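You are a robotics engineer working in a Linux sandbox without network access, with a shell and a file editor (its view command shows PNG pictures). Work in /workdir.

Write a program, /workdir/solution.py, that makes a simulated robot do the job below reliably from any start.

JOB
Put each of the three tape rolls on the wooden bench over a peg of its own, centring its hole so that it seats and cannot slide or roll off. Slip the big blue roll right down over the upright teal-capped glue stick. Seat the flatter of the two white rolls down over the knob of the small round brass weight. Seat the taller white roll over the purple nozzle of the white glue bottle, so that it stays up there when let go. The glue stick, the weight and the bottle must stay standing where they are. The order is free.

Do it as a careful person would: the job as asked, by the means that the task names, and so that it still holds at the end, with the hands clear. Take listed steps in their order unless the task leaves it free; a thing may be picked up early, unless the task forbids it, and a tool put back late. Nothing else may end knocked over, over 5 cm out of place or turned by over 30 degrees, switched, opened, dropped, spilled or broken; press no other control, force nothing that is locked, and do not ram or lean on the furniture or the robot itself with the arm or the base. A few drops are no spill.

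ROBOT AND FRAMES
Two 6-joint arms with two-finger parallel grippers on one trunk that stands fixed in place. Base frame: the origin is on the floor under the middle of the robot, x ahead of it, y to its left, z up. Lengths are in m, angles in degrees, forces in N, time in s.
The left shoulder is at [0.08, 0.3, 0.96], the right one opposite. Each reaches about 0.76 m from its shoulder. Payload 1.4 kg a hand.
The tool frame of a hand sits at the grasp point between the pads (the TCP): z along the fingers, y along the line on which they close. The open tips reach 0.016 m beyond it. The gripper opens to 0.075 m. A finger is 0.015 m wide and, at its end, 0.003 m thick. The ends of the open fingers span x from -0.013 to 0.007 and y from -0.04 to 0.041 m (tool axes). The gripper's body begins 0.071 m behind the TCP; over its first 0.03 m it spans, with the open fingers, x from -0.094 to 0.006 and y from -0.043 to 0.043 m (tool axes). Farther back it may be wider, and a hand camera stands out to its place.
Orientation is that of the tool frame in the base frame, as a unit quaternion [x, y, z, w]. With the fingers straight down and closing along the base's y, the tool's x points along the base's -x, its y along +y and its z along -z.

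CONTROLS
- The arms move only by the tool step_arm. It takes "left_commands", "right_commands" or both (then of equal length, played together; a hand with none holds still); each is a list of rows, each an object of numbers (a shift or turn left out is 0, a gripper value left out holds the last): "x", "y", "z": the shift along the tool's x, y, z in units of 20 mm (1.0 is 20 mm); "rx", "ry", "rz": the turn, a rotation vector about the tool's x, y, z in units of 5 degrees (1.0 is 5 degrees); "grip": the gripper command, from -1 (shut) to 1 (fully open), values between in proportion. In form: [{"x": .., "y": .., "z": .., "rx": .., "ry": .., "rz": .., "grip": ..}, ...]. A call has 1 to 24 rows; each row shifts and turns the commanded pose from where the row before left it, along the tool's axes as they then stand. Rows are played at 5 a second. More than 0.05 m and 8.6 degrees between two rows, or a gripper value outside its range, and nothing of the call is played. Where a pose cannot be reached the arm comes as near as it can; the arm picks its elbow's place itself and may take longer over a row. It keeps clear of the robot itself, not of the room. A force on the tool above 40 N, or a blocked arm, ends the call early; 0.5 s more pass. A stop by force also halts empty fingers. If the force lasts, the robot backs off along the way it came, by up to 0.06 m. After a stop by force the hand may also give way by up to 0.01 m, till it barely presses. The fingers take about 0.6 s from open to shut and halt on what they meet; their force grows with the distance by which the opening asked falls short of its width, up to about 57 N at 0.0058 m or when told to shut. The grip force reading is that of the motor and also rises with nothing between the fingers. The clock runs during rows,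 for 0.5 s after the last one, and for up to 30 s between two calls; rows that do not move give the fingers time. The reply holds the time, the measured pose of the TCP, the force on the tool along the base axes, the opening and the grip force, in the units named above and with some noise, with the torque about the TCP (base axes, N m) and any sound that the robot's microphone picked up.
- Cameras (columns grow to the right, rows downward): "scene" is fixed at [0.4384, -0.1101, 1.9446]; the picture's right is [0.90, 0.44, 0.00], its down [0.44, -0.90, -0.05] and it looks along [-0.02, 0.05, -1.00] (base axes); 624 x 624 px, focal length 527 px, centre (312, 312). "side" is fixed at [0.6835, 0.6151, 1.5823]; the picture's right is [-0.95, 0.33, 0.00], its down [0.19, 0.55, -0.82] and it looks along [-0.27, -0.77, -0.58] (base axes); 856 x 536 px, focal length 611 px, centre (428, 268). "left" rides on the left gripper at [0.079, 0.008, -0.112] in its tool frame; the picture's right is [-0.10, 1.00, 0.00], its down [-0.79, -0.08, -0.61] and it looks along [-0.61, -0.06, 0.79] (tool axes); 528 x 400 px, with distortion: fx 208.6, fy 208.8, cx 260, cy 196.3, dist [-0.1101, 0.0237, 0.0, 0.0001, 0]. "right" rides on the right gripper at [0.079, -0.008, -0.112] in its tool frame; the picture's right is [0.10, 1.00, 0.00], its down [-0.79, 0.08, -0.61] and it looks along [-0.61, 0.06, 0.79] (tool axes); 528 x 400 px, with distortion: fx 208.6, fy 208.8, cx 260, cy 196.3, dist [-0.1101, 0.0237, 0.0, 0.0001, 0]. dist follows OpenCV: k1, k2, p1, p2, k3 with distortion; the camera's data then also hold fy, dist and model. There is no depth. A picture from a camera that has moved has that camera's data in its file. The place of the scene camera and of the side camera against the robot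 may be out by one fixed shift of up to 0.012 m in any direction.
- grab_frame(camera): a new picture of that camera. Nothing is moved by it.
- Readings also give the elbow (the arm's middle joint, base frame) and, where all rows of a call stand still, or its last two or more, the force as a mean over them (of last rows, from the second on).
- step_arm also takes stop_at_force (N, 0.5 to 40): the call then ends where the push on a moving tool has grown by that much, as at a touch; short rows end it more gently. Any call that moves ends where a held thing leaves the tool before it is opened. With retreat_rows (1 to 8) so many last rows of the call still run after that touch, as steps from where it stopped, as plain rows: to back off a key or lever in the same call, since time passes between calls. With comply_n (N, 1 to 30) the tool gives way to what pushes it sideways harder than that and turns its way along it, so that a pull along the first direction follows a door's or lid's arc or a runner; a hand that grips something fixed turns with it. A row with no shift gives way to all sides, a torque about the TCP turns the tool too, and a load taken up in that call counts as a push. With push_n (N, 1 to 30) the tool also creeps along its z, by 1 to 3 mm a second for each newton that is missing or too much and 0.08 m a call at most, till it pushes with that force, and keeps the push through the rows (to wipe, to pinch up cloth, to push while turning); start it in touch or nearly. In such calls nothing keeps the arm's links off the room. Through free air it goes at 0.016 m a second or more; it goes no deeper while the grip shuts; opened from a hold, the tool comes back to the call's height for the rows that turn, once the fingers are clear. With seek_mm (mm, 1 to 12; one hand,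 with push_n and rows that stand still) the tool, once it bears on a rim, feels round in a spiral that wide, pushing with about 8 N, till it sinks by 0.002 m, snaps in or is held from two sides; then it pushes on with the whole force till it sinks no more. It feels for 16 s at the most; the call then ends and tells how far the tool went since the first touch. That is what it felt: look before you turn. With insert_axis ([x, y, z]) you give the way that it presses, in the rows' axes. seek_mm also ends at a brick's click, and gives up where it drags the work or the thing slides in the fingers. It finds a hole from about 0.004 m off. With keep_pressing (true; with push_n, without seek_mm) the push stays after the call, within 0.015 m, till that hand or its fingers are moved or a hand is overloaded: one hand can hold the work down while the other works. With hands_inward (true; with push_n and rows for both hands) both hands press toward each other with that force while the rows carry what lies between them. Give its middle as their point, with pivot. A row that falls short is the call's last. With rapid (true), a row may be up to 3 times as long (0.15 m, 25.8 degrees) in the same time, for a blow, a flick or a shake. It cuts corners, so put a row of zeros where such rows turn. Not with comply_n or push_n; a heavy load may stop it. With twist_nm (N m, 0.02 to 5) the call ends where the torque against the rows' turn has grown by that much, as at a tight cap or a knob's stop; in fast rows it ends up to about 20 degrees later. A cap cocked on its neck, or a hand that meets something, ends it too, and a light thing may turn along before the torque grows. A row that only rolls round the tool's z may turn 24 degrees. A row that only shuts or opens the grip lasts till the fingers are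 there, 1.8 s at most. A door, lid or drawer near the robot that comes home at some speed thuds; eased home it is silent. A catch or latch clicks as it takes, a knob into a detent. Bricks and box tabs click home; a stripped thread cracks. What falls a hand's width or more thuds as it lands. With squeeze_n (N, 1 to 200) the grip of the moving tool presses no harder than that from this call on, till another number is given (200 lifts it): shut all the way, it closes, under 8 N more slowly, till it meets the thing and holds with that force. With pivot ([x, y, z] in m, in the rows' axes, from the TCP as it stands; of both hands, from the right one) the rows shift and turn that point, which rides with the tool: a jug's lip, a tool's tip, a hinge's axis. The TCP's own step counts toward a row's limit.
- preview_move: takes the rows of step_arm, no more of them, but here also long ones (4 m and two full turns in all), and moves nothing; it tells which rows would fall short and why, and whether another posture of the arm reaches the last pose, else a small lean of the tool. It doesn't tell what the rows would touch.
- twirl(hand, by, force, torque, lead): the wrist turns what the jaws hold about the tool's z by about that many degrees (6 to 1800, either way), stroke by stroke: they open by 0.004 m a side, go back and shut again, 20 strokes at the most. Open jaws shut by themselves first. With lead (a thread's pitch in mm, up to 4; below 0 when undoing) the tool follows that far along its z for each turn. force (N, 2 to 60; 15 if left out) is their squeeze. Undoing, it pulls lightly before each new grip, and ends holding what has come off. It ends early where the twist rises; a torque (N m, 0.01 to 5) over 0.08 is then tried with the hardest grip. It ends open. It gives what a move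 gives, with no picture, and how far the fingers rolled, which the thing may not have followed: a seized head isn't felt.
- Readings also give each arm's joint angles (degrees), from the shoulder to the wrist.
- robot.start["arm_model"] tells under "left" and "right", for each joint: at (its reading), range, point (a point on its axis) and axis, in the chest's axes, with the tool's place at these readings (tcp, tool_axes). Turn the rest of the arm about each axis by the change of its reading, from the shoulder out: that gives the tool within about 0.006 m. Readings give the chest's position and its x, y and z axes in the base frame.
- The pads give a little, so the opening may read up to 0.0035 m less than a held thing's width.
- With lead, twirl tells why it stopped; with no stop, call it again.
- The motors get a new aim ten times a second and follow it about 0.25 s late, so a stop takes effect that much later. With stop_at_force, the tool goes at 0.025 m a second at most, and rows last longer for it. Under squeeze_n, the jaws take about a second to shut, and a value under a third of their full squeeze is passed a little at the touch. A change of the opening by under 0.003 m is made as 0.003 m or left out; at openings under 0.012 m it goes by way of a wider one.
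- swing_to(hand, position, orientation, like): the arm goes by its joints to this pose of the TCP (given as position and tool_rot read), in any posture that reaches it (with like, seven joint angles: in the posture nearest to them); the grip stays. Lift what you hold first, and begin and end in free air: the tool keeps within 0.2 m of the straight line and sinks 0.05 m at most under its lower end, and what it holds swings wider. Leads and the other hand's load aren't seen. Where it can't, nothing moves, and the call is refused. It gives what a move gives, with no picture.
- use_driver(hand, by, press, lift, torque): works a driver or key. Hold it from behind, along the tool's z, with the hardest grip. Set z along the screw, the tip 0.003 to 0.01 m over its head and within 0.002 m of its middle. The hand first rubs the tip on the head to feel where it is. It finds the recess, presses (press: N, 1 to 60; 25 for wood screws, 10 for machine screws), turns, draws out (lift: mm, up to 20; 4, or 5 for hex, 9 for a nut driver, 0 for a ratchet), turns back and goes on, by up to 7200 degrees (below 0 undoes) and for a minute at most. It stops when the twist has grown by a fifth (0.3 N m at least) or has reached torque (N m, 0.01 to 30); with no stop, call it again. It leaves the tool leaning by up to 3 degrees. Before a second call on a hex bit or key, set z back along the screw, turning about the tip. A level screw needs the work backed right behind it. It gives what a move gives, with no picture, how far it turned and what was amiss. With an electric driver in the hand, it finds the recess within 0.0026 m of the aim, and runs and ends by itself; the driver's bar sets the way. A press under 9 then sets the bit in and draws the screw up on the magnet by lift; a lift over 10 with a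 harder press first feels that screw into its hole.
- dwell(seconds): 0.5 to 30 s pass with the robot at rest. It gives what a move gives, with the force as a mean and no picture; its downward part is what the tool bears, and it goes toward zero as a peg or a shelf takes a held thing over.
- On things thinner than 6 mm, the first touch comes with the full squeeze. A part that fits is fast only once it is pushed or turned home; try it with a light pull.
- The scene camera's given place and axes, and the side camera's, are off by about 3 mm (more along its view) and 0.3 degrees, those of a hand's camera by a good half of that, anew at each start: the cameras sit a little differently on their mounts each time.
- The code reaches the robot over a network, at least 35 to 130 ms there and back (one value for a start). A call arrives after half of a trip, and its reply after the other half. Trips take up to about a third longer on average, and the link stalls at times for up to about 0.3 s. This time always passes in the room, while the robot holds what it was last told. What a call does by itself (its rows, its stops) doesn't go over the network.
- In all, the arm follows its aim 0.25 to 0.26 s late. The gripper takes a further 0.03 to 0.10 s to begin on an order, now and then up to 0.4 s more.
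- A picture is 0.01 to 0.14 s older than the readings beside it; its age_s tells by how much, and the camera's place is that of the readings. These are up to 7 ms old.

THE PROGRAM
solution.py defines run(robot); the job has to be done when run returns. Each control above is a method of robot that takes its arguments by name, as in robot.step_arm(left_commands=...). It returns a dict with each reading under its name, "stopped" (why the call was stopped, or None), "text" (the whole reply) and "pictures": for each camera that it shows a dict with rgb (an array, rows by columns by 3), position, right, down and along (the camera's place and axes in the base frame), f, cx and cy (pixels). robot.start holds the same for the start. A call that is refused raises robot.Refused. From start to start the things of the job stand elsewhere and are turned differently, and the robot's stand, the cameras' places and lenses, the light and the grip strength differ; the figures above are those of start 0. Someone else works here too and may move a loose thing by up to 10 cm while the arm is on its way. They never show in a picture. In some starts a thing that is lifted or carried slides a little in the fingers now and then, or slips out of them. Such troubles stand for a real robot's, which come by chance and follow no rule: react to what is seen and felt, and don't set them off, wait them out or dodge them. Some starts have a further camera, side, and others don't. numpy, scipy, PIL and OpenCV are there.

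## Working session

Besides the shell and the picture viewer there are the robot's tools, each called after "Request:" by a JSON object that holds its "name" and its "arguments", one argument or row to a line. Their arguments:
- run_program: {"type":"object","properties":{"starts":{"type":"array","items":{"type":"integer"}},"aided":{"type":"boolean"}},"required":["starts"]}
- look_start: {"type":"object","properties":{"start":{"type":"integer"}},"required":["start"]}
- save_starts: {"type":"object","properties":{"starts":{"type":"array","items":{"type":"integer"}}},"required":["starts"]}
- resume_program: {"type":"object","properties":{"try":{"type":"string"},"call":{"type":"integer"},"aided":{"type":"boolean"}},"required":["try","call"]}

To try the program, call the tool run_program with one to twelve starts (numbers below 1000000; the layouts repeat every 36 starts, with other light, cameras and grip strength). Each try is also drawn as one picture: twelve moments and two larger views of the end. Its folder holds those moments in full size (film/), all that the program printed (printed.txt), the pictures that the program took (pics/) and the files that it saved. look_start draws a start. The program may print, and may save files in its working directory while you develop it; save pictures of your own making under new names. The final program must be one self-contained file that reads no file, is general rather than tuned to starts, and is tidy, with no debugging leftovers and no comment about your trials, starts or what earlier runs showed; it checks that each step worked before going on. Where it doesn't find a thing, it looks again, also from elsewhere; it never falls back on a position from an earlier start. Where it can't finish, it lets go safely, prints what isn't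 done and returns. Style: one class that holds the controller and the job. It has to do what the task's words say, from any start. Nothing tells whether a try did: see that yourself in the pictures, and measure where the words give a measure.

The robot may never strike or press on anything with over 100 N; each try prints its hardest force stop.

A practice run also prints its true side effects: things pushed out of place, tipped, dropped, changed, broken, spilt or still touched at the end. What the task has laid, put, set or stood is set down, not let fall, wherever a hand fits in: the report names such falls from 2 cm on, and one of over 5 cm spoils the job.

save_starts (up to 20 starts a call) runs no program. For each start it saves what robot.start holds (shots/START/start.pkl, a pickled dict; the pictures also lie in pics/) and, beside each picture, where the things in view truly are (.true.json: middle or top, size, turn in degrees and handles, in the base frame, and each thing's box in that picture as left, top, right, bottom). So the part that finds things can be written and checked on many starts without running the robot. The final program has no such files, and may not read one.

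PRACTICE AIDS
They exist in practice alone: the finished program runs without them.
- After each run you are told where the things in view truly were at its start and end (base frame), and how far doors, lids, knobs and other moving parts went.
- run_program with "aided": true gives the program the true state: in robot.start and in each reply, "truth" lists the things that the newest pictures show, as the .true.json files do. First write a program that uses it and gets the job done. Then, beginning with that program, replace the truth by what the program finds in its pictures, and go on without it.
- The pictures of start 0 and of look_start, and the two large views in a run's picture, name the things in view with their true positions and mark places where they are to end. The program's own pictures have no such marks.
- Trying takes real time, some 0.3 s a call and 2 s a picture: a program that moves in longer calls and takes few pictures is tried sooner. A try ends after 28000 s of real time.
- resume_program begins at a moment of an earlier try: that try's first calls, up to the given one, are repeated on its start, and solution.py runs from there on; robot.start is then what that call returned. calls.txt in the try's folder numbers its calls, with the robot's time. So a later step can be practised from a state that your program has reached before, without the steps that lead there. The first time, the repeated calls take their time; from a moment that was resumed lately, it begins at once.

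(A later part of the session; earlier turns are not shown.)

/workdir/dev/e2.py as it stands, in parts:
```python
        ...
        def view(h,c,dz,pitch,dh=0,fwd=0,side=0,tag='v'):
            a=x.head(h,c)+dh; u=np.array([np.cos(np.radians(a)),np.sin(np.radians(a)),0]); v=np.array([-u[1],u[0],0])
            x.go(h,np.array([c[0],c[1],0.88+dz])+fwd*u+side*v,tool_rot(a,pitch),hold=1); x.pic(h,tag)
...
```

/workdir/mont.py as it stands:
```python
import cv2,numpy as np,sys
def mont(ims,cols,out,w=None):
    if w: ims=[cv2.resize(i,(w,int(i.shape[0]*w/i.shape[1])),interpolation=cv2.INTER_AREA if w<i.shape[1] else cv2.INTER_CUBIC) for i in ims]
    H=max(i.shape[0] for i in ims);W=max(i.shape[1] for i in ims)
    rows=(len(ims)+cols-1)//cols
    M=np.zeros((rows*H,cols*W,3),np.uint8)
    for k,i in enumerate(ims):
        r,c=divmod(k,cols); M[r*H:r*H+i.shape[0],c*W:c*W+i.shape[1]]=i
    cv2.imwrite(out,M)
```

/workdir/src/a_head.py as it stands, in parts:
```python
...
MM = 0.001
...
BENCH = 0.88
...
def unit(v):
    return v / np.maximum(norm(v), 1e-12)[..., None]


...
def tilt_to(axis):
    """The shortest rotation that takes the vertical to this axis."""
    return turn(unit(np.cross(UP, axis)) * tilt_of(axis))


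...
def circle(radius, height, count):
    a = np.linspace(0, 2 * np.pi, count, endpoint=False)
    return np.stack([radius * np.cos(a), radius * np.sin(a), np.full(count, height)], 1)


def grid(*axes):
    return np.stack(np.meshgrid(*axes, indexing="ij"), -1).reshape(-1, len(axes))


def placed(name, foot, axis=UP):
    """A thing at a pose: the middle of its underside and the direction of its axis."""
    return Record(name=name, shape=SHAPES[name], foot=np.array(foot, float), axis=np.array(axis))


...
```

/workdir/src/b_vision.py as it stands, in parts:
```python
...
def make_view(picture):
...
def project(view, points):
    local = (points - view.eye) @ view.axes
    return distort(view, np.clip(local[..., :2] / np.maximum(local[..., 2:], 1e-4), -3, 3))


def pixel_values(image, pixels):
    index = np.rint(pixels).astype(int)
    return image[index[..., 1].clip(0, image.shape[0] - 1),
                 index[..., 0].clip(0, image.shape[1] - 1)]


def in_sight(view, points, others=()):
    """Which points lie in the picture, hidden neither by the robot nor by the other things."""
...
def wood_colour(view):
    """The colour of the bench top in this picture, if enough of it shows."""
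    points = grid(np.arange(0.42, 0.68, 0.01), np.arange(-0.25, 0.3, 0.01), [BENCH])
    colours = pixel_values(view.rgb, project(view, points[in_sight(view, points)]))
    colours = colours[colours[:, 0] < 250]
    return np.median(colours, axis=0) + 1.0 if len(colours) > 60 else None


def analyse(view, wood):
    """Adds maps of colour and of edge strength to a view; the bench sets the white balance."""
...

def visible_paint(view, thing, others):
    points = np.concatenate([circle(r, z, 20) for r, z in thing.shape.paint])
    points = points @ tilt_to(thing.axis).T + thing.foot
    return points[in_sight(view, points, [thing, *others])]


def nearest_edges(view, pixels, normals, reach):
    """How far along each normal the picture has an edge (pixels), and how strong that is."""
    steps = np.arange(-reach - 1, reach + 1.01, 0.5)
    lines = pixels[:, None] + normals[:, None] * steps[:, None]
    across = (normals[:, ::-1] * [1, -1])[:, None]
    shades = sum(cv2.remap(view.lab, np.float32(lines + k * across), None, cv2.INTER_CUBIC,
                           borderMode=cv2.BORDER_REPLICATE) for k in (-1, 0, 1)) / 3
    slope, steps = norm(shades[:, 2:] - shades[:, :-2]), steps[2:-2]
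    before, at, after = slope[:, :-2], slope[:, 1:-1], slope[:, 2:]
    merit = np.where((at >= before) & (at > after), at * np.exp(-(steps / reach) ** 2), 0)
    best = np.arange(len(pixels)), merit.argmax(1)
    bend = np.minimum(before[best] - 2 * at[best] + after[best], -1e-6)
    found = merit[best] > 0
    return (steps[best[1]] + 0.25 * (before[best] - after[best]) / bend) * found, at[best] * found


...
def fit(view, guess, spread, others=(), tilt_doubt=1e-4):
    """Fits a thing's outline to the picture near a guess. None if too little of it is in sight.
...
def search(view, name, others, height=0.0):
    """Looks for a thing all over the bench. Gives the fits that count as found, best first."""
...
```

View /workdir/start0/pics/000_side.png

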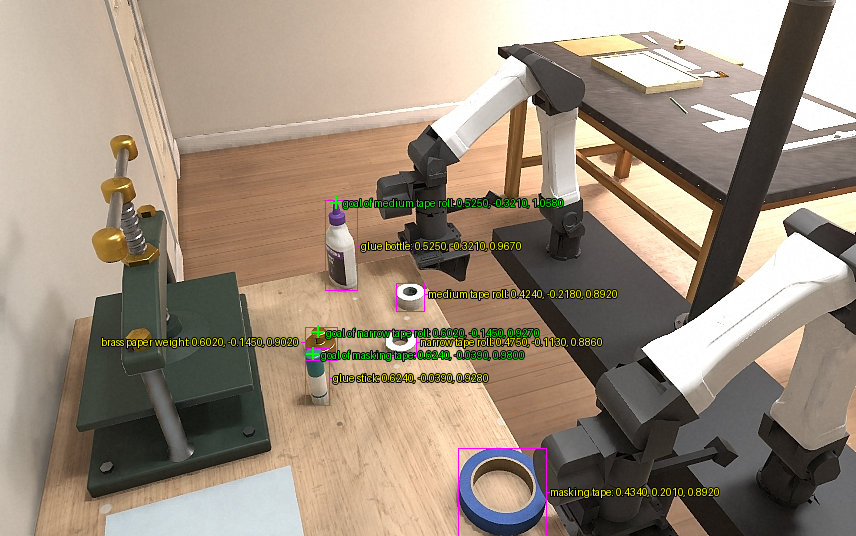

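View /workdir/start0/pics/000_scene.png

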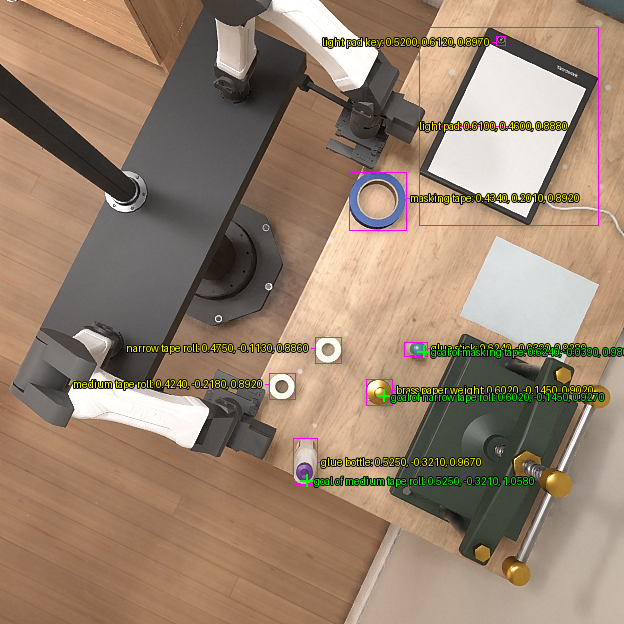

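```bash
cd /workdir; python3 -c "
import pickle,json,numpy as np
d=pickle.load(open('shots/0/start.pkl','rb'))
print(d.keys())
print(json.dumps(d['arm_model'],default=lambda x:np.array(x).tolist()))
print(d['text'][:1500])
for k,v in d['pictures'].items(): print(k,{a:b for a,b in v.items() if a!='rgb'})
print(open('shots/0/pics/000_scene.true.json').read()[:100])
for x in json.load(open('shots/0/pics/000_scene.true.json'))['things']: print(x)
"; ls v runs/004_start0/pics | head -80; cat dev/t5.py dev/t4.py
```

```text
dict_keys(['stopped', 'text', 't', 'left_position', 'left_tool_rot', 'left_wrist_force', 'left_ft_torque', 'left_gripper_width', 'left_gripper_force', 'left_joint angles', 'left_elbow', 'right_position', 'right_tool_rot', 'right_wrist_force', 'right_ft_torque', 'right_gripper_width', 'right_gripper_force', 'right_joint angles', 'right_elbow', 'chest position', 'chest axes', 'pictures', 'arm_model'])
{"left": {"at": [-0.22, 7.87, 0.0, 118.24, 53.66, 89.73, -0.17], "range": [[-148.0, 173.0], [-88.0, 118.0], [0.0, 0.0], [2.0, 175.0], [-88.0, 88.0], [2.0, 178.0], [-118.0, 118.0]], "point": [[0.06, 0.3, -0.0409], [0.08, 0.3001, 0.0], [0.08, 0.3001, 0.0], [0.1161, 0.3002, 0.2615], [0.3494, 0.3011, 0.1656], [0.3892, 0.3012, 0.0918], [0.3499, 0.3009, 0.0563]], "axis": [[0.0, 0.0, -1.0], [-0.0038, 1.0, 0.0], [0.0, 0.0, 0.0], [-0.0038, 1.0, 0.0], [-0.0038, 1.0, 0.0], [1.0, 0.0038, 0.0041], [-0.0041, 0.0047, 1.0]], "slides": [false, false, false, false, false, false, false], "tcp": [0.3064, 0.3003, -0.0749], "tool_axes": [[-1.0, -0.0008, -0.0041], [-0.0007, 1.0, -0.0047], [0.0041, -0.0047, -1.0]]}, "right": {"at": [0.23, 7.85, 0.0, 118.32, 53.26, 90.41, -0.3], "range": [[-148.0, 173.0], [-88.0, 118.0], [0.0, 0.0], [2.0, 175.0], [-88.0, 88.0], [2.0, 178.0], [-118.0, 118.0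]], "point": [[0.06, -0.3, -0.0409], [0.08, -0.2999, 0.0], [0.08, -0.2999, 0.0], [0.116, -0.2998, 0.2615], [0.3492, -0.2988, 0.1654], [0.3895, -0.2987, 0.0918], [0.3503, -0.2991, 0.0561]], "axis": [[0.0, 0.0, 1.0], [-0.004, 1.0, 0.0], [0.0, 0.0, 0.0], [-0.004, 1.0, 0.0], [-0.004, 1.0, 0.0], [-0.9999, -0.004, -0.0099], [0.0099, -0.007, -0.9999]], "slides": [false, false, false, false, false, false, false], "tcp": [0.3076, -0.3004, -0.0753], "tool_axes": [[-0.9999, -0.0092, -0.0098], [-0.0091, 0.9999, -0.0071], [0.0099, -0.007, -0.9999]]}}
t: 0.0
left_position: [0.3064, 0.3003, 0.8851]
left_tool_rot: [0.0, 1.0, -0.003, 0.002]
left_wrist_force: [0.9, 0.4, -0.1]
left_ft_torque: [-0.01, 0.0, -0.03]
left_gripper_width: 0.075
left_gripper_force: 0.0
left_joint angles: [-0.2, 7.9, 0.0, 118.2, 53.7, 89.7, -0.2]
left_elbow: [0.1161, 0.3001, 1.222]
right_position: [0.3077, -0.3004, 0.8848]
right_tool_rot: [-0.004, 1.0, -0.004, 0.005]
right_wrist_force: [0.0, 0.4, 0.8]
right_ft_torque: [0.0, 0.05, -0.03]
right_gripper_width: 0.075
right_gripper_force: 0.0
right_joint angles: [0.2, 7.8, 0.0, 118.3, 53.3, 90.4, -0.3]
right_elbow: [0.1162, -0.3, 1.222]
chest position: [0.0001, 0.0, 0.9602]
chest axes: [[1.0, 0.0, 0.0], [0.0, 1.0, 0.0], [0.0, 0.0, 1.0]]
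scene {'position': array([ 0.4384, -0.1101,  1.9446]), 'right': array([0.8997, 0.4366, 0.    ]), 'down': array([ 0.436 , -0.8984, -0.0522]), 'along': array([-0.0228,  0.047 , -0.9986]), 'f': 526.6, 'cx': 312.0, 'cy': 312.0, 'age_s': 0.025}
right {'position': array([ 0.2276, -0.3088,  0.9963]), 'right': array([-0.1068,  0.9943, -0.0092]), 'down': array([0.7801, 0.0894, 0.6192]), 'along': array([ 0.6165,  0.059 , -0.7852]), 'f': 208.6, 'cx': 260.0, 'cy': 196.3, 'fy': 208.8, 'dist': array([-1.101e-01,  2.370e-02,  0.000e+00,  1.000e-04,  0.000e+00]), 'model': 'radial', 'age_s': 0.018}
left {'position': array([0.2272, 0.3088, 0.9959]), 'right': array([ 0.0966,  0.9953, -0.0055]), 'down': array([ 0.7846, -0.0727,  0.6158]), 'along': array([ 0.6125, -0.0638, -0.7879]), 'f': 208.6, 'cx': 260.0, 'cy': 196.3, 'fy': 208.8, 'dist': array([-1.101e-01,  2.370e-02,  0.000e+00,  1.000e-04,  0.000e+00]), 'model': 'radial', 'age_s': 0.037}
side {'position': array([0.6835, 0.6151, 1.5823]), 'right': array([-0.9454,  0.326 ,  0.    ]), 'down': array([ 0.1883,  0.546 , -0.8163]), 'along': array([-0.2661, -0.7717, -0.5776]), 'f': 611.3, 'cx': 428.0, 'cy': 268.0, 'age_s': 0.029}
{"time_s": 0.0, "things": [{"name": "masking tape", "centre": [0.434, 0.201, 0.892], "size": [0.112,
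{'name': 'masking tape', 'centre': [0.434, 0.201, 0.892], 'size': [0.112, 0.112, 0.025], 'yaw': -97.0, 'tilt': 0, 'foot_top_z': [0.88, 0.905], 'box': [349, 172, 406, 230]}
{'name': 'glue stick', 'centre': [0.624, -0.039, 0.928], 'size': [0.025, 0.024, 0.097], 'yaw': 58.0, 'tilt': 0, 'foot_top_z': [0.88, 0.977], 'box': [404, 342, 427, 356]}
{'name': 'narrow tape roll', 'centre': [0.475, -0.113, 0.886], 'size': [0.052, 0.052, 0.012], 'yaw': 153.0, 'tilt': 0, 'foot_top_z': [0.88, 0.892], 'box': [315, 337, 341, 363]}
{'name': 'brass paper weight', 'centre': [0.602, -0.145, 0.902], 'size': [0.05, 0.05, 0.044], 'yaw': 36.0, 'tilt': 0, 'foot_top_z': [0.88, 0.924], 'box': [366, 379, 392, 405]}
{'name': 'medium tape roll', 'centre': [0.424, -0.218, 0.892], 'size': [0.05, 0.05, 0.025], 'yaw': -21.0, 'tilt': 0, 'foot_top_z': [0.88, 0.905], 'box': [269, 373, 295, 399]}
{'name': 'glue bottle', 'centre': [0.525, -0.321, 0.967], 'size': [0.066, 0.042, 0.175], 'yaw': 108.0, 'tilt': 0, 'foot_top_z': [0.88, 1.055], 'box': [293, 438, 317, 484]}
{'name': 'light pad', 'centre': [0.61, 0.46, 0.888], 'size': [0.34, 0.25, 0.016], 'yaw': -90.0, 'tilt': 0, 'foot_top_z': [0.88, 0.896], 'box': [419, 27, 598, 225]}
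{'name': 'light pad key', 'centre': [0.52, 0.612, 0.897], 'handles': [[0.52, 0.612, 0.898]], 'moves': 'slides', 'axis': [0.0, 0.0, -1.0], 'now': -0.0, 'shut_open': [0.0, 0.002], 'box': [496, 36, 505, 45]}
{'name': 'right press bench drawer', 'centre': [0.608, 0.083, 0.741], 'handles': [[0.41, 0.083, 0.764]], 'moves': 'slides', 'axis': [-1.0, 0.0, 0.0], 'now': 0.0, 'shut_open': [0.0, 0.385]}
runs/004_start0/pics:
000_left.json
000_left.png
000_right.json
000_right.png
000_scene.json
000_scene.png
000_side.json
000_side.png
006_right.json
006_right.png
008_right.json
008_right.png
010_right.json
010_right.png
012_right.json
012_right.png
015_right.json
015_right.png
017_right.json
017_right.png
019_right.json
019_right.png
022_right.json
022_right.png
024_right.json
024_right.png
026_right.json
026_right.png
028_right.json
028_right.png
031_right.json
031_right.png
033_right.json
033_right.png
035_right.json
035_right.png
037_right.json
037_right.png
040_right.json
040_right.png
042_right.json
042_right.png
044_right.json
044_right.png
046_right.json
046_right.png
050_left.json
050_left.png
052_left.json
052_left.png
054_left.json
054_left.png
057_left.json
057_left.png
059_left.json
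059_left.png
062_left.json
062_left.png
064_left.json
064_left.png
069_left.json
069_left.png
070_side.json
070_side.png
071_scene.json
071_scene.png
072_right.json
072_right.png
074_left.json
074_left.png
075_side.json
075_side.png
076_scene.json
076_scene.png
077_right.json
077_right.png
079_left.json
079_left.png
080_side.json
import sys; sys.path+=['dev','.']
from vis0 import *; from mont import *
from scipy.optimize import least_squares
J6=[0,1,3,4,5,6]
ims=[]
for run in ['005_start0','005_start36']:
    AM,out=pickle.load(open(f'runs/{run}/out.pkl','rb'))
    def fk(h,q):
        m=AM[h]; p=np.array(m['tcp']); R=Rotation.from_matrix(np.array(m['tool_axes']).T).as_matrix()
        for k in range(5,-1,-1):
            j=J6[k]; Q=turn(unit(np.array(m['axis'][j]))*np.radians(q[k]-m['at'][j])); o=np.array(m['point'][j]); p=o+Q@(p-o); R=Q@R
        return p+[0,0,0.96],R
    Q=[];C=[]
    for tag,qc,t,p,rot,q,F in out:
        q=np.array(q)[J6]; R=Rotation.from_quat(rot).as_matrix()
        def res(x):
            a,A=fk('right',x); return np.r_[(a-p)/1e-4,turn_of(A@R.T)/6e-4,(x-q)/.03]
        Q.append(least_squares(res,q).x); C.append(qc)
    Q=np.array(Q);C=np.array(C)
    for j in range(6):
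        im=np.full((400,640,3),255,np.uint8); sc=[80,80,55,32,32,32][j]
        for g in np.arange(-6,6,.5): cv2.line(im,(0,int(200-g*sc)),(640,int(200-g*sc)),(220,220,220),1)
        for A,col in((C,(0,0,255)),(Q,(255,0,0))):
            pts=np.stack([np.arange(len(A))*9+5,200-(A[:,j]-C[0,j])*sc],1).astype(np.int32); cv2.polylines(im,[pts],False,col,1)
            for u in pts: cv2.circle(im,tuple(u),2,col,-1)
        ims.append(im)
mont(ims,3,'v/a.png')
import sys; sys.path+=['dev','.']
from vis0 import *
from scipy.optimize import least_squares
L=pickle.load(open('runs/004_start0/log.pkl','rb')); AM=L[0][1]['arm_model']
def fk(h,q):
    m=AM[h]; p=np.array(m['tcp']); R=np.array(m['tool_axes']).T
    for j in range(6,-1,-1):
        if j==2: continue
        Q=turn(unit(np.array(m['axis'][j]))*np.radians(q[j]-m['at'][j])); o=np.array(m['point'][j]); p=o+Q@(p-o); R=Q@R
    return p+[0,0,0.96],R
D=pickle.load(open('dev/poses4.pkl','rb'))
print('fk-read',np.array([(fk(h,r[h+'_joint angles'])[0]-r[h+'_position'])*1e3 for h,_,_,_,_,r in D]).round(1).T)
for H in ['right','left']:
  DD=[d for d in D if d[0]==H]
  print('cam in tool',np.array([fk(h,r[h+'_joint angles'])[1].T@(p0-r[h+'_position'])*1e3 for h,p0,_,_,_,r in DD]).round(1).T)
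  for sc in [0.01,1.5,10]:
    def res(x):
        o=[]
        for h,p0,R0,p,R,r in DD:
            q=np.array(r[h+'_joint angles']); a,A=fk(h,q); d=np.insert(x[:6],2,0.); rr=np.hypot(a[0]-.06,a[1]-(.3 if h=='left' else -.3)); d[1]+=x[12]*(rr-.5); d[4]+=x[13]*A[0,2]; b,B=fk(h,q+d)
            pc=b+x[14:17]*1e-3+B@(A.T@(p0-a)+x[6:9]*1e-3); Rc=B@turn(np.radians(x[9:12]))@A.T@R0
            o+=[*(pc-p)*1e3/.5,*np.degrees(turn_of(Rc@R.T))/.1]
        return np.r_[o,x[:6]/3,x[6:9]/sc,x[9:12]/(sc/5),x[12:14]/3,x[14:]/20]
    s=least_squares(res,np.zeros(17)); e=s.fun[:6*len(DD)].reshape(-1,6)
    print(H,sc,s.x.round(2),e.std(0)*[.5,.5,.5,.1,.1,.1])
    if sc==1.5: print((e[:,:3]*.5).round(1).T)
```

```bash
cd /workdir; ls runs/004_start0/pics/*.png | tail -22; cat dev/e2.py; python3 -c "
from mont import *
P='runs/004_start0/pics/'
mont([cv2.imread(P+n+'.png') for n in ['006_right','019_right','028_right','046_right','072_right','074_left']],3,'v/a.png')"
```

```text
runs/004_start0/pics/079_left.png
runs/004_start0/pics/080_side.png
runs/004_start0/pics/081_scene.png
runs/004_start0/pics/082_right.png
runs/004_start0/pics/084_left.png
runs/004_start0/pics/085_side.png
runs/004_start0/pics/086_scene.png
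runs/004_start0/pics/087_right.png
runs/004_start0/pics/089_left.png
runs/004_start0/pics/090_side.png
runs/004_start0/pics/091_scene.png
runs/004_start0/pics/092_right.png
runs/004_start0/pics/094_left.png
runs/004_start0/pics/095_side.png
runs/004_start0/pics/096_scene.png
runs/004_start0/pics/097_right.png
runs/004_start0/pics/099_right.png
runs/004_start0/pics/100_left.png
runs/004_start0/pics/102_right.png
runs/004_start0/pics/103_left.png
runs/004_start0/pics/105_right.png
runs/004_start0/pics/106_left.png
def run(robot):
    x=X(robot)
    try:
        for h in BASE: x.go(h,x.cmd[h][0]+[0,0,0.12])
        T={k:np.array(v['centre']) for k,v in x.truth.items()}
        h='right'
        x.go(h,[0.33,-0.25,1.08],tool_rot(10,35))
        def view(h,c,dz,pitch,dh=0,fwd=0,side=0,tag='v'):
            a=x.head(h,c)+dh; u=np.array([np.cos(np.radians(a)),np.sin(np.radians(a)),0]); v=np.array([-u[1],u[0],0])
            x.go(h,np.array([c[0],c[1],0.88+dz])+fwd*u+side*v,tool_rot(a,pitch),hold=1); x.pic(h,tag)
        c=T['narrow tape roll']
        view(h,c,0.15,35); view(h,c,0.09,35); view(h,c,0.05,35); view(h,c,0.06,45); view(h,c,0.06,20); view(h,c,0.07,10); view(h,c,0.11,55,fwd=0.07)
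        c=T['medium tape roll']
        view(h,c,0.11,35,dh=10);view(h,c,0.06,35,dh=10); view(h,c,0.12,55,fwd=0.07,dh=10)
        c=T['brass paper weight']
        view(h,c,0.14,45); view(h,c,0.11,45);view(h,c,0.08,45); view(h,c,0.08,45,fwd=-0.03); view(h,c,0.08,45,side=-0.02);view(h,c,0.09,58); view(h,c,0.12,70,fwd=0.03); view(h,c,0.13,78,fwd=0.04)
        view(h,c,0.2,50)
        x.go(h,[0.33,-0.2,1.1],tool_rot(10,35))
        h='left'
        c=T['masking tape']
        view(h,c,0.15,35); view(h,c,0.09,35); view(h,c,0.06,45);view(h,c,0.11,55,fwd=0.05)
        c=T['glue stick']
        view(h,c,0.2,60,fwd=-0.05); view(h,c,0.16,65); view(h,c,0.15,78,fwd=0.02)
        # look at the other hand
        x.go(h,[0.40,0.25,1.15],tool_rot(-20,45))
        x.go(h,[0.38,0.12,1.12],tool_rot(-85,40),hold=1)
        for a,p in [(0,45),(0,20),(35,45),(60,45),(60,80),(-30,45)]:
            x.go('right',[0.42,-0.1,1.08],tool_rot(a,p),hold=1); x.pic('left','g'); x.pic('side','g'); x.pic('scene','g'); x.pic('right','g')
        x.grip('right',0.35); x.pic('right','g'); x.pic('left','g')
        x.grip('right',-0.5); x.pic('right','g'); x.pic('left','g')
        x.grip('right',-1); x.pic('right','g'); x.pic('left','g')
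    finally:
        x.save()
```

View /workdir/v/a.png

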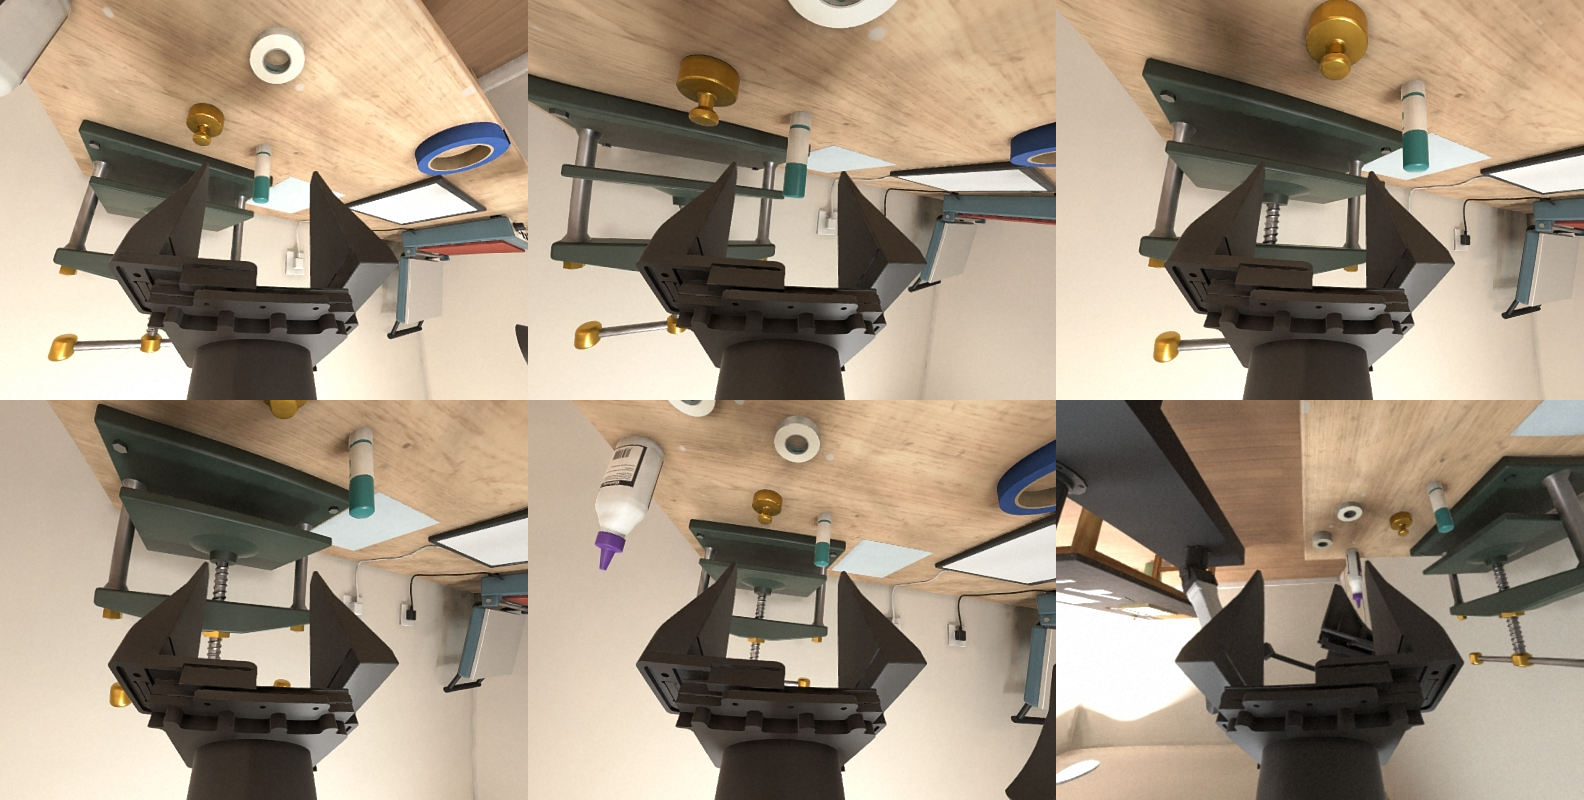

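```bash
cd /workdir; python3 -c "
from mont import *
P='runs/004_start0/pics/'
a=[cv2.imread(P+n+'.png')[130:400,80:440] for n in ['099_right','102_right','105_right']]
b=[cv2.imread(P+n+'.png')[20:290,230:590] for n in ['070_side','080_side','095_side']]
mont(a+b,3,'v/a.png',520)"
```

```text
(no output)
```

View /workdir/v/a.png

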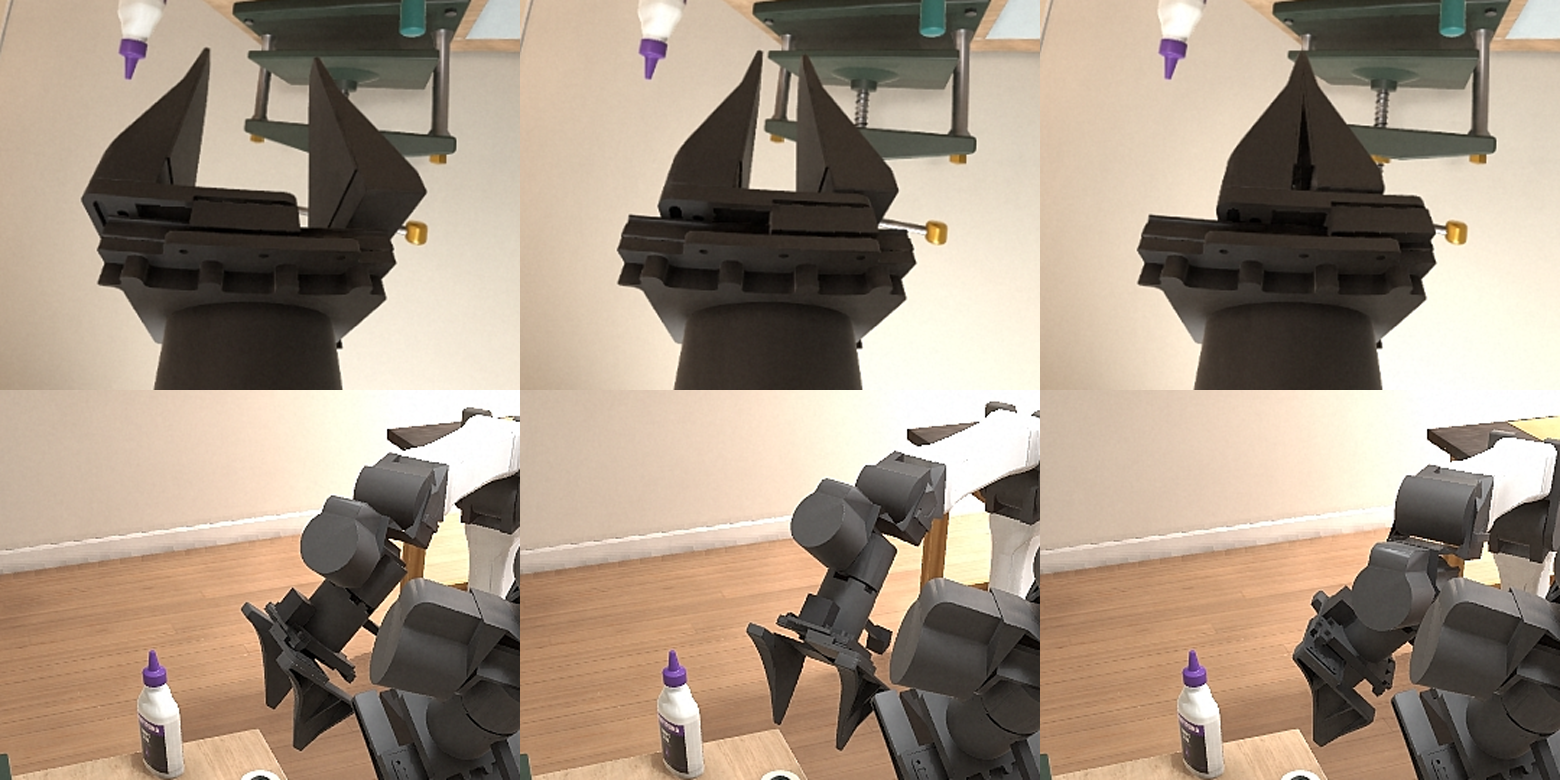

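```bash
cd /workdir; cat > dev/t9.py <<'E'
import sys,pickle,json,time; sys.path+=['.']
from mont import *
exec(open('src/a_head.py').read()+open('src/b_vision.py').read())
np.set_printoptions(precision=2,suppress=True,linewidth=200)
ims=[];out=[]
for s in range(40):
    d=pickle.load(open(f'shots/{s}/start.pkl','rb'))
    t={x['name']:np.array(x['centre']) for x in json.load(open(f'shots/{s}/pics/000_scene.true.json'))['things']}
    v=make_view(d['pictures']['scene']); w=wood_colour(v); analyse(v,w)
    g=placed('glue stick',[*t['glue stick'][:2],BENCH])
    f=fit(v,g,np.diag([4*MM,4*MM,MM])**2)
    c=project(v,g.foot+[0,0,.06]).astype(int)
    crop=v.rgb[c[1]-25:c[1]+25,c[0]-25:c[0]+25,::-1]
    m=(v.colours['teal'][c[1]-25:c[1]+25,c[0]-25:c[0]+25]*255).astype(np.uint8)
    ims+= [np.hstack([crop,np.dstack([m]*3)])]
    col=pixel_values(v.rgb,project(v,f.foot+circle(.008,.097,20)))*([200,165,135]/w)+4
    r,g_,b=np.median(col,0)
    out.append('%d s%.2f m%.2f g/r%.2f b/r%.2f g/b%.2f'%(s,f.support,f.match,g_/r,b/r,g_/b))
print(' | '.join(out))
mont(ims,5,'v/a.png',300)
E
python3 dev/t9.py
```

```text
0 s0.92 m0.43 g/r1.78 b/r1.76 g/b1.02 | 1 s0.93 m0.50 g/r1.91 b/r1.90 g/b1.01 | 2 s0.82 m0.49 g/r1.91 b/r1.85 g/b1.04 | 3 s0.97 m0.60 g/r1.94 b/r1.88 g/b1.03 | 4 s0.90 m0.43 g/r1.98 b/r1.96 g/b1.01 | 5 s0.96 m0.49 g/r1.86 b/r1.82 g/b1.02 | 6 s0.95 m0.48 g/r1.83 b/r1.80 g/b1.02 | 7 s0.90 m0.47 g/r1.91 b/r1.87 g/b1.02 | 8 s0.93 m0.44 g/r1.91 b/r1.88 g/b1.02 | 9 s0.93 m0.42 g/r1.90 b/r1.85 g/b1.03 | 10 s0.88 m0.43 g/r1.95 b/r1.97 g/b0.99 | 11 s0.91 m0.42 g/r1.99 b/r1.93 g/b1.03 | 12 s0.88 m0.47 g/r1.88 b/r1.81 g/b1.03 | 13 s0.92 m0.53 g/r1.82 b/r1.80 g/b1.01 | 14 s0.89 m0.62 g/r1.76 b/r1.75 g/b1.01 | 15 s0.91 m0.45 g/r1.88 b/r1.87 g/b1.00 | 16 s0.95 m0.66 g/r1.76 b/r1.72 g/b1.02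 | 17 s0.88 m0.57 g/r1.95 b/r1.97 g/b0.99 | 18 s0.87 m0.52 g/r1.92 b/r1.92 g/b1.00 | 19 s0.94 m0.55 g/r1.86 b/r1.82 g/b1.03 | 20 s0.92 m0.47 g/r1.96 b/r1.98 g/b0.99 | 21 s0.78 m0.44 g/r1.92 b/r1.90 g/b1.01 | 22 s0.96 m0.64 g/r1.91 b/r1.91 g/b1.00 | 23 s0.91 m0.57 g/r1.79 b/r1.78 g/b1.01 | 24 s0.92 m0.44 g/r1.91 b/r1.89 g/b1.01 | 25 s0.95 m0.67 g/r1.94 b/r1.94 g/b1.00 | 26 s0.98 m0.66 g/r1.85 b/r1.86 g/b0.99 | 27 s0.88 m0.45 g/r1.91 b/r1.85 g/b1.03 | 28 s0.62 m0.49 g/r1.78 b/r1.76 g/b1.01 | 29 s0.97 m0.46 g/r1.87 b/r1.85 g/b1.01 | 30 s0.95 m0.42 g/r1.89 b/r1.85 g/b1.02 | 31 s0.52 m0.58 g/r1.81 b/r1.77 g/b1.02 | 32 s0.97 m0.47 g/r1.92 b/r1.89 g/b1.02 | 33 s0.98 m0.66 g/r1.90 b/r1.93 g/b0.99 | 34 s0.89 m0.47 g/r1.84 b/r1.79 g/b1.03 | 35 s0.95 m0.74 g/r1.99 b/r2.02 g/b0.99 | 36 s0.92 m0.58 g/r1.77 b/r1.78 g/b1.00 | 37 s0.96 m0.56 g/r1.95 b/r1.99 g/b0.98 | 38 s1.00 m0.48 g/r1.85 b/r1.82 g/b1.01 | 39 s0.89 m0.61 g/r1.89 b/r1.91 g/b0.99
```

View /workdir/v/a.png

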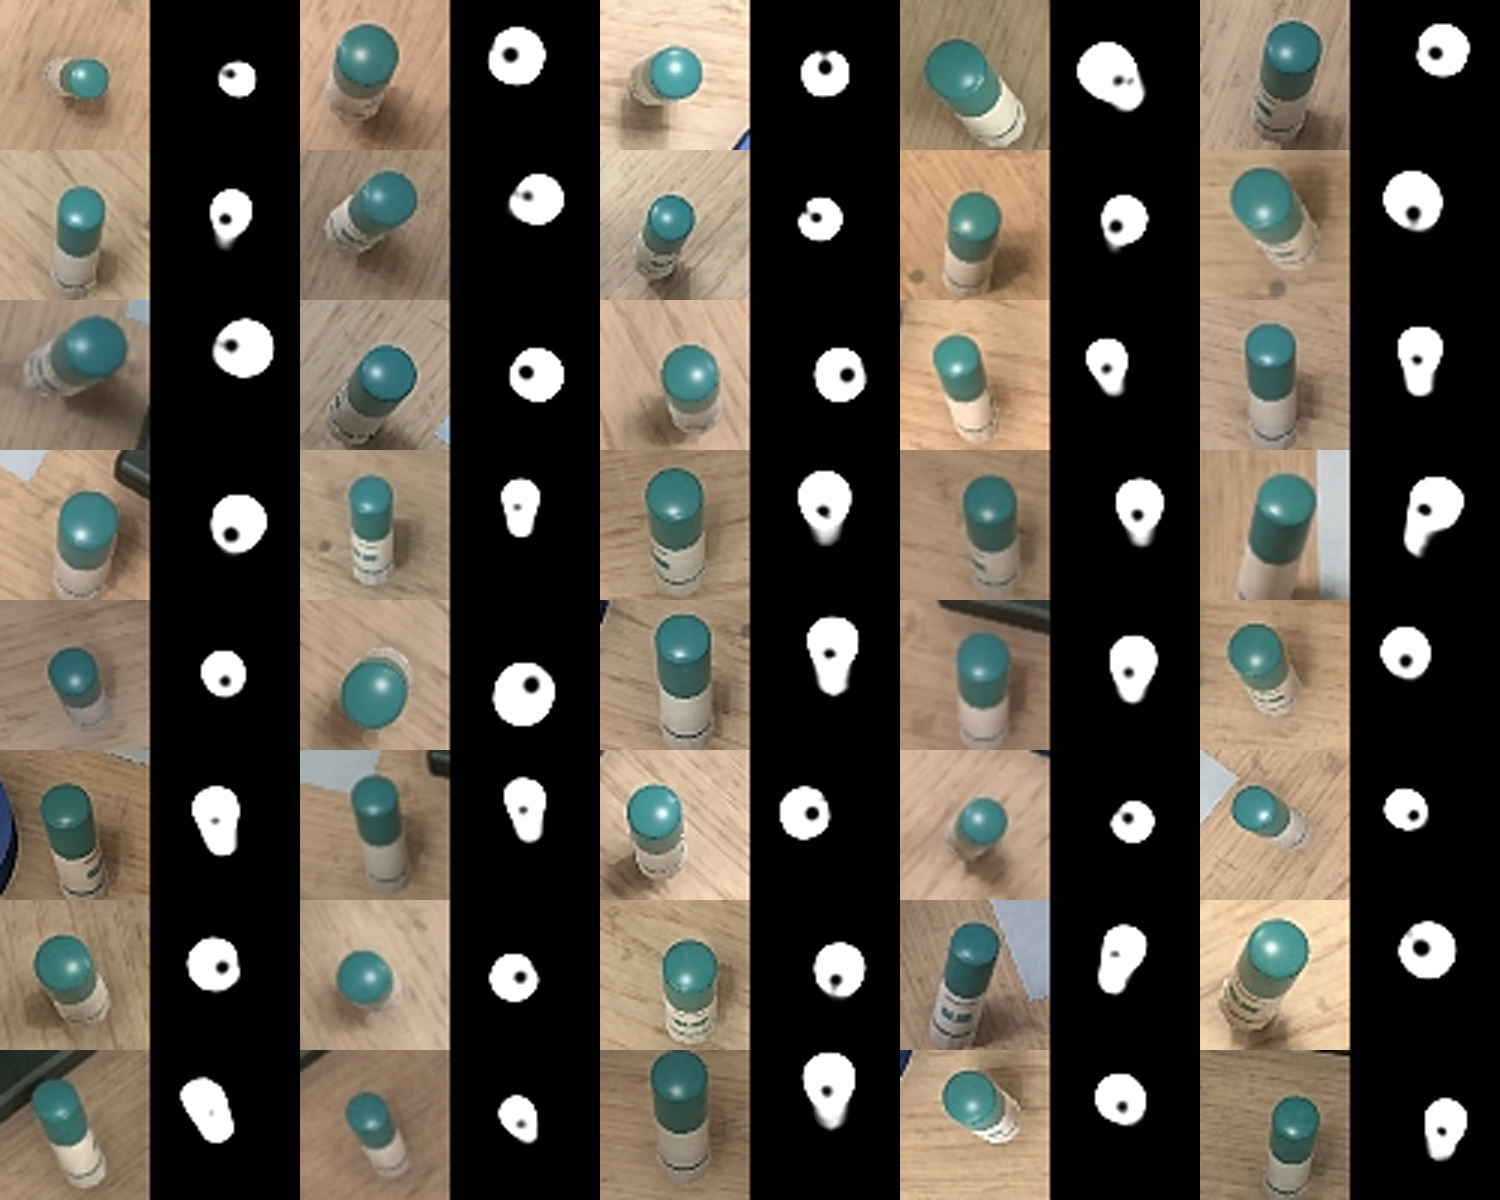

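```bash
cd /workdir; cat > dev/t10.py <<'E'
import sys,pickle,json,time; sys.path+=['.']
exec(open('src/a_head.py').read()+open('src/b_vision.py').read())
np.set_printoptions(precision=2,suppress=True,linewidth=200)
for s in (4,22):
    d=pickle.load(open(f'shots/{s}/start.pkl','rb'))
    t={x['name']:np.array(x['centre']) for x in json.load(open(f'shots/{s}/pics/000_scene.true.json'))['things']}
    v=make_view(d['pictures']['scene']); w=wood_colour(v); analyse(v,w)
    f=fit(v,placed('glue stick',[*t['glue stick'][:2],BENCH]),np.diag([4*MM,4*MM,MM])**2)
    P=visible_paint(v,f,[]); px=project(v,P)
    print(w,len(P),f.match)
    print(np.c_[(P-f.foot)*1e3,pixel_values(v.rgb,px),pixel_values(v.colours['teal'],px)][::3])
E
python3 dev/t10.py
```

```text
[160.  139.  120.5] 40 0.4346725
[[  7.    -0.    97.    51.   109.   114.     1.  ]
 [  4.11   5.66  97.    50.   111.   116.     1.  ]
 [ -2.16   6.66  97.    50.   112.   118.     1.  ]
 [ -6.66   2.16  97.    52.   116.   122.     1.  ]
 [ -5.66  -4.11  97.    99.   143.   149.     0.65]
 [ -0.    -7.    97.   110.   151.   156.     0.37]
 [  5.66  -4.11  97.    54.   111.   115.     1.  ]
 [-11.79  -3.83  68.   122.   121.   108.     0.  ]
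 [ -3.83 -11.79  68.    70.    79.    69.     0.  ]
 [  7.29 -10.03  68.    58.    67.    57.     0.  ]
 [ 12.5   -0.    85.   120.   119.   106.     0.  ]
 [ -7.35 -10.11  85.    76.    91.    83.     0.  ]
 [  3.86 -11.89  85.    52.    64.    55.     0.  ]
 [ 11.89  -3.86  85.   115.   108.    93.     0.  ]]
[169. 147. 123.] 42 0.63601005
[[  7.    -0.    97.    57.   116.   120.     1.  ]
 [  4.11   5.66  97.    57.   116.   118.     1.  ]
 [ -2.16   6.66  97.    54.   119.   121.     1.  ]
 [ -6.66   2.16  97.    73.   131.   135.     1.  ]
 [ -5.66  -4.11  97.    91.   144.   147.     1.  ]
 [  0.    -7.    97.    56.   120.   123.     1.  ]
 [  5.66  -4.11  97.    54.   115.   118.     1.  ]
 [ -7.29  10.03  68.   114.   117.   101.     0.  ]
 [-12.4   -0.    68.    64.    99.    93.     0.88]
 [ -7.29 -10.03  68.    56.    83.    76.     0.38]
 [  3.83 -11.79  68.   132.   120.   100.     0.  ]
 [-10.11   7.35  85.    88.    97.    85.     0.  ]
 [-11.89  -3.86  85.    55.    92.    87.     1.  ]
 [ -3.86 -11.89  85.    60.    78.    71.     0.  ]]
```

```bash
cd /workdir; python3 - <<'E'
import re
p='src/b_vision.py'; s=open(p).read()
a=s.index('def visible_paint'); b=s.index('def nearest_edges')
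s=s[:a]+'''def visible_paint(view, thing, others):
    """Points that show the thing's colour: those on its top and sides that face the camera."""
    frame, paint = tilt_to(thing.axis), thing.shape.paint
    points = np.concatenate([circle(r, z, 20) for r, z in paint]) @ frame.T + thing.foot
    normals = np.concatenate([circle(0, 1, 20)] + [circle(1, 0, 20)] * (len(paint) - 1))
    points = points[(normals @ frame.T * unit(view.eye - points)).sum(1) > 0.4]
    return points[in_sight(view, points, [thing, *others])]


'''+s[b:]
open(p,'w').write(s)
E
cat > dev/t11.py <<'E'
import sys,pickle,json,time; sys.path+=['.']
from mont import *
exec(open('src/a_head.py').read()+open('src/b_vision.py').read())
ims=[]
for s in (1,3,10,19,34,35):
    d=pickle.load(open(f'shots/{s}/start.pkl','rb'))
    t={x['name']:np.array(x['centre']) for x in json.load(open(f'shots/{s}/pics/000_scene.true.json'))['things']}
    v=make_view(d['pictures']['scene']); w=wood_colour(v); analyse(v,w)
    f=search(v,'weight',[])[0]; sh=(f.foot-t['brass paper weight'])*[1,1,0]
    c=np.r_[t['light pad'][:2]+[.21,-.6],BENCH]+sh
    xs,ys=np.arange(-.2,.14,.0007),np.arange(-.25,.25,.0007)
    P=grid(xs[::-1],ys[::-1],[0.022])+c
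    im=cv2.remap(v.rgb,np.float32(project(v,P)).reshape(len(xs),len(ys),2),None,cv2.INTER_CUBIC)[...,::-1].copy()
    im=(255*(im/255)**.6).astype(np.uint8)
    def px(p):
        p=p+c; q=v.eye+(p-v.eye)*((c[2]+.022-v.eye[2])/(p[2]-v.eye[2]))-c
        return int(round((ys[-1]-q[1])/.0007)),int(round((xs[-1]-q[0])/.0007))
    for (a,b,h),col in (((.110,.175,.022),(0,0,255)),((.1,.14,.1),(0,255,255)),((.110,.175,0),(255,0,0))):
        for u in np.linspace(-1,1,15):
            for p in ([a*u,b,h],[a*u,-b,h],[-a,b*u,h]): cv2.circle(im,px(np.array(p)),1,col,-1)
    ims.append(im)
mont(ims,2,'v/a.png')
E
python3 dev/t11.py
```

```text
(no output)
```

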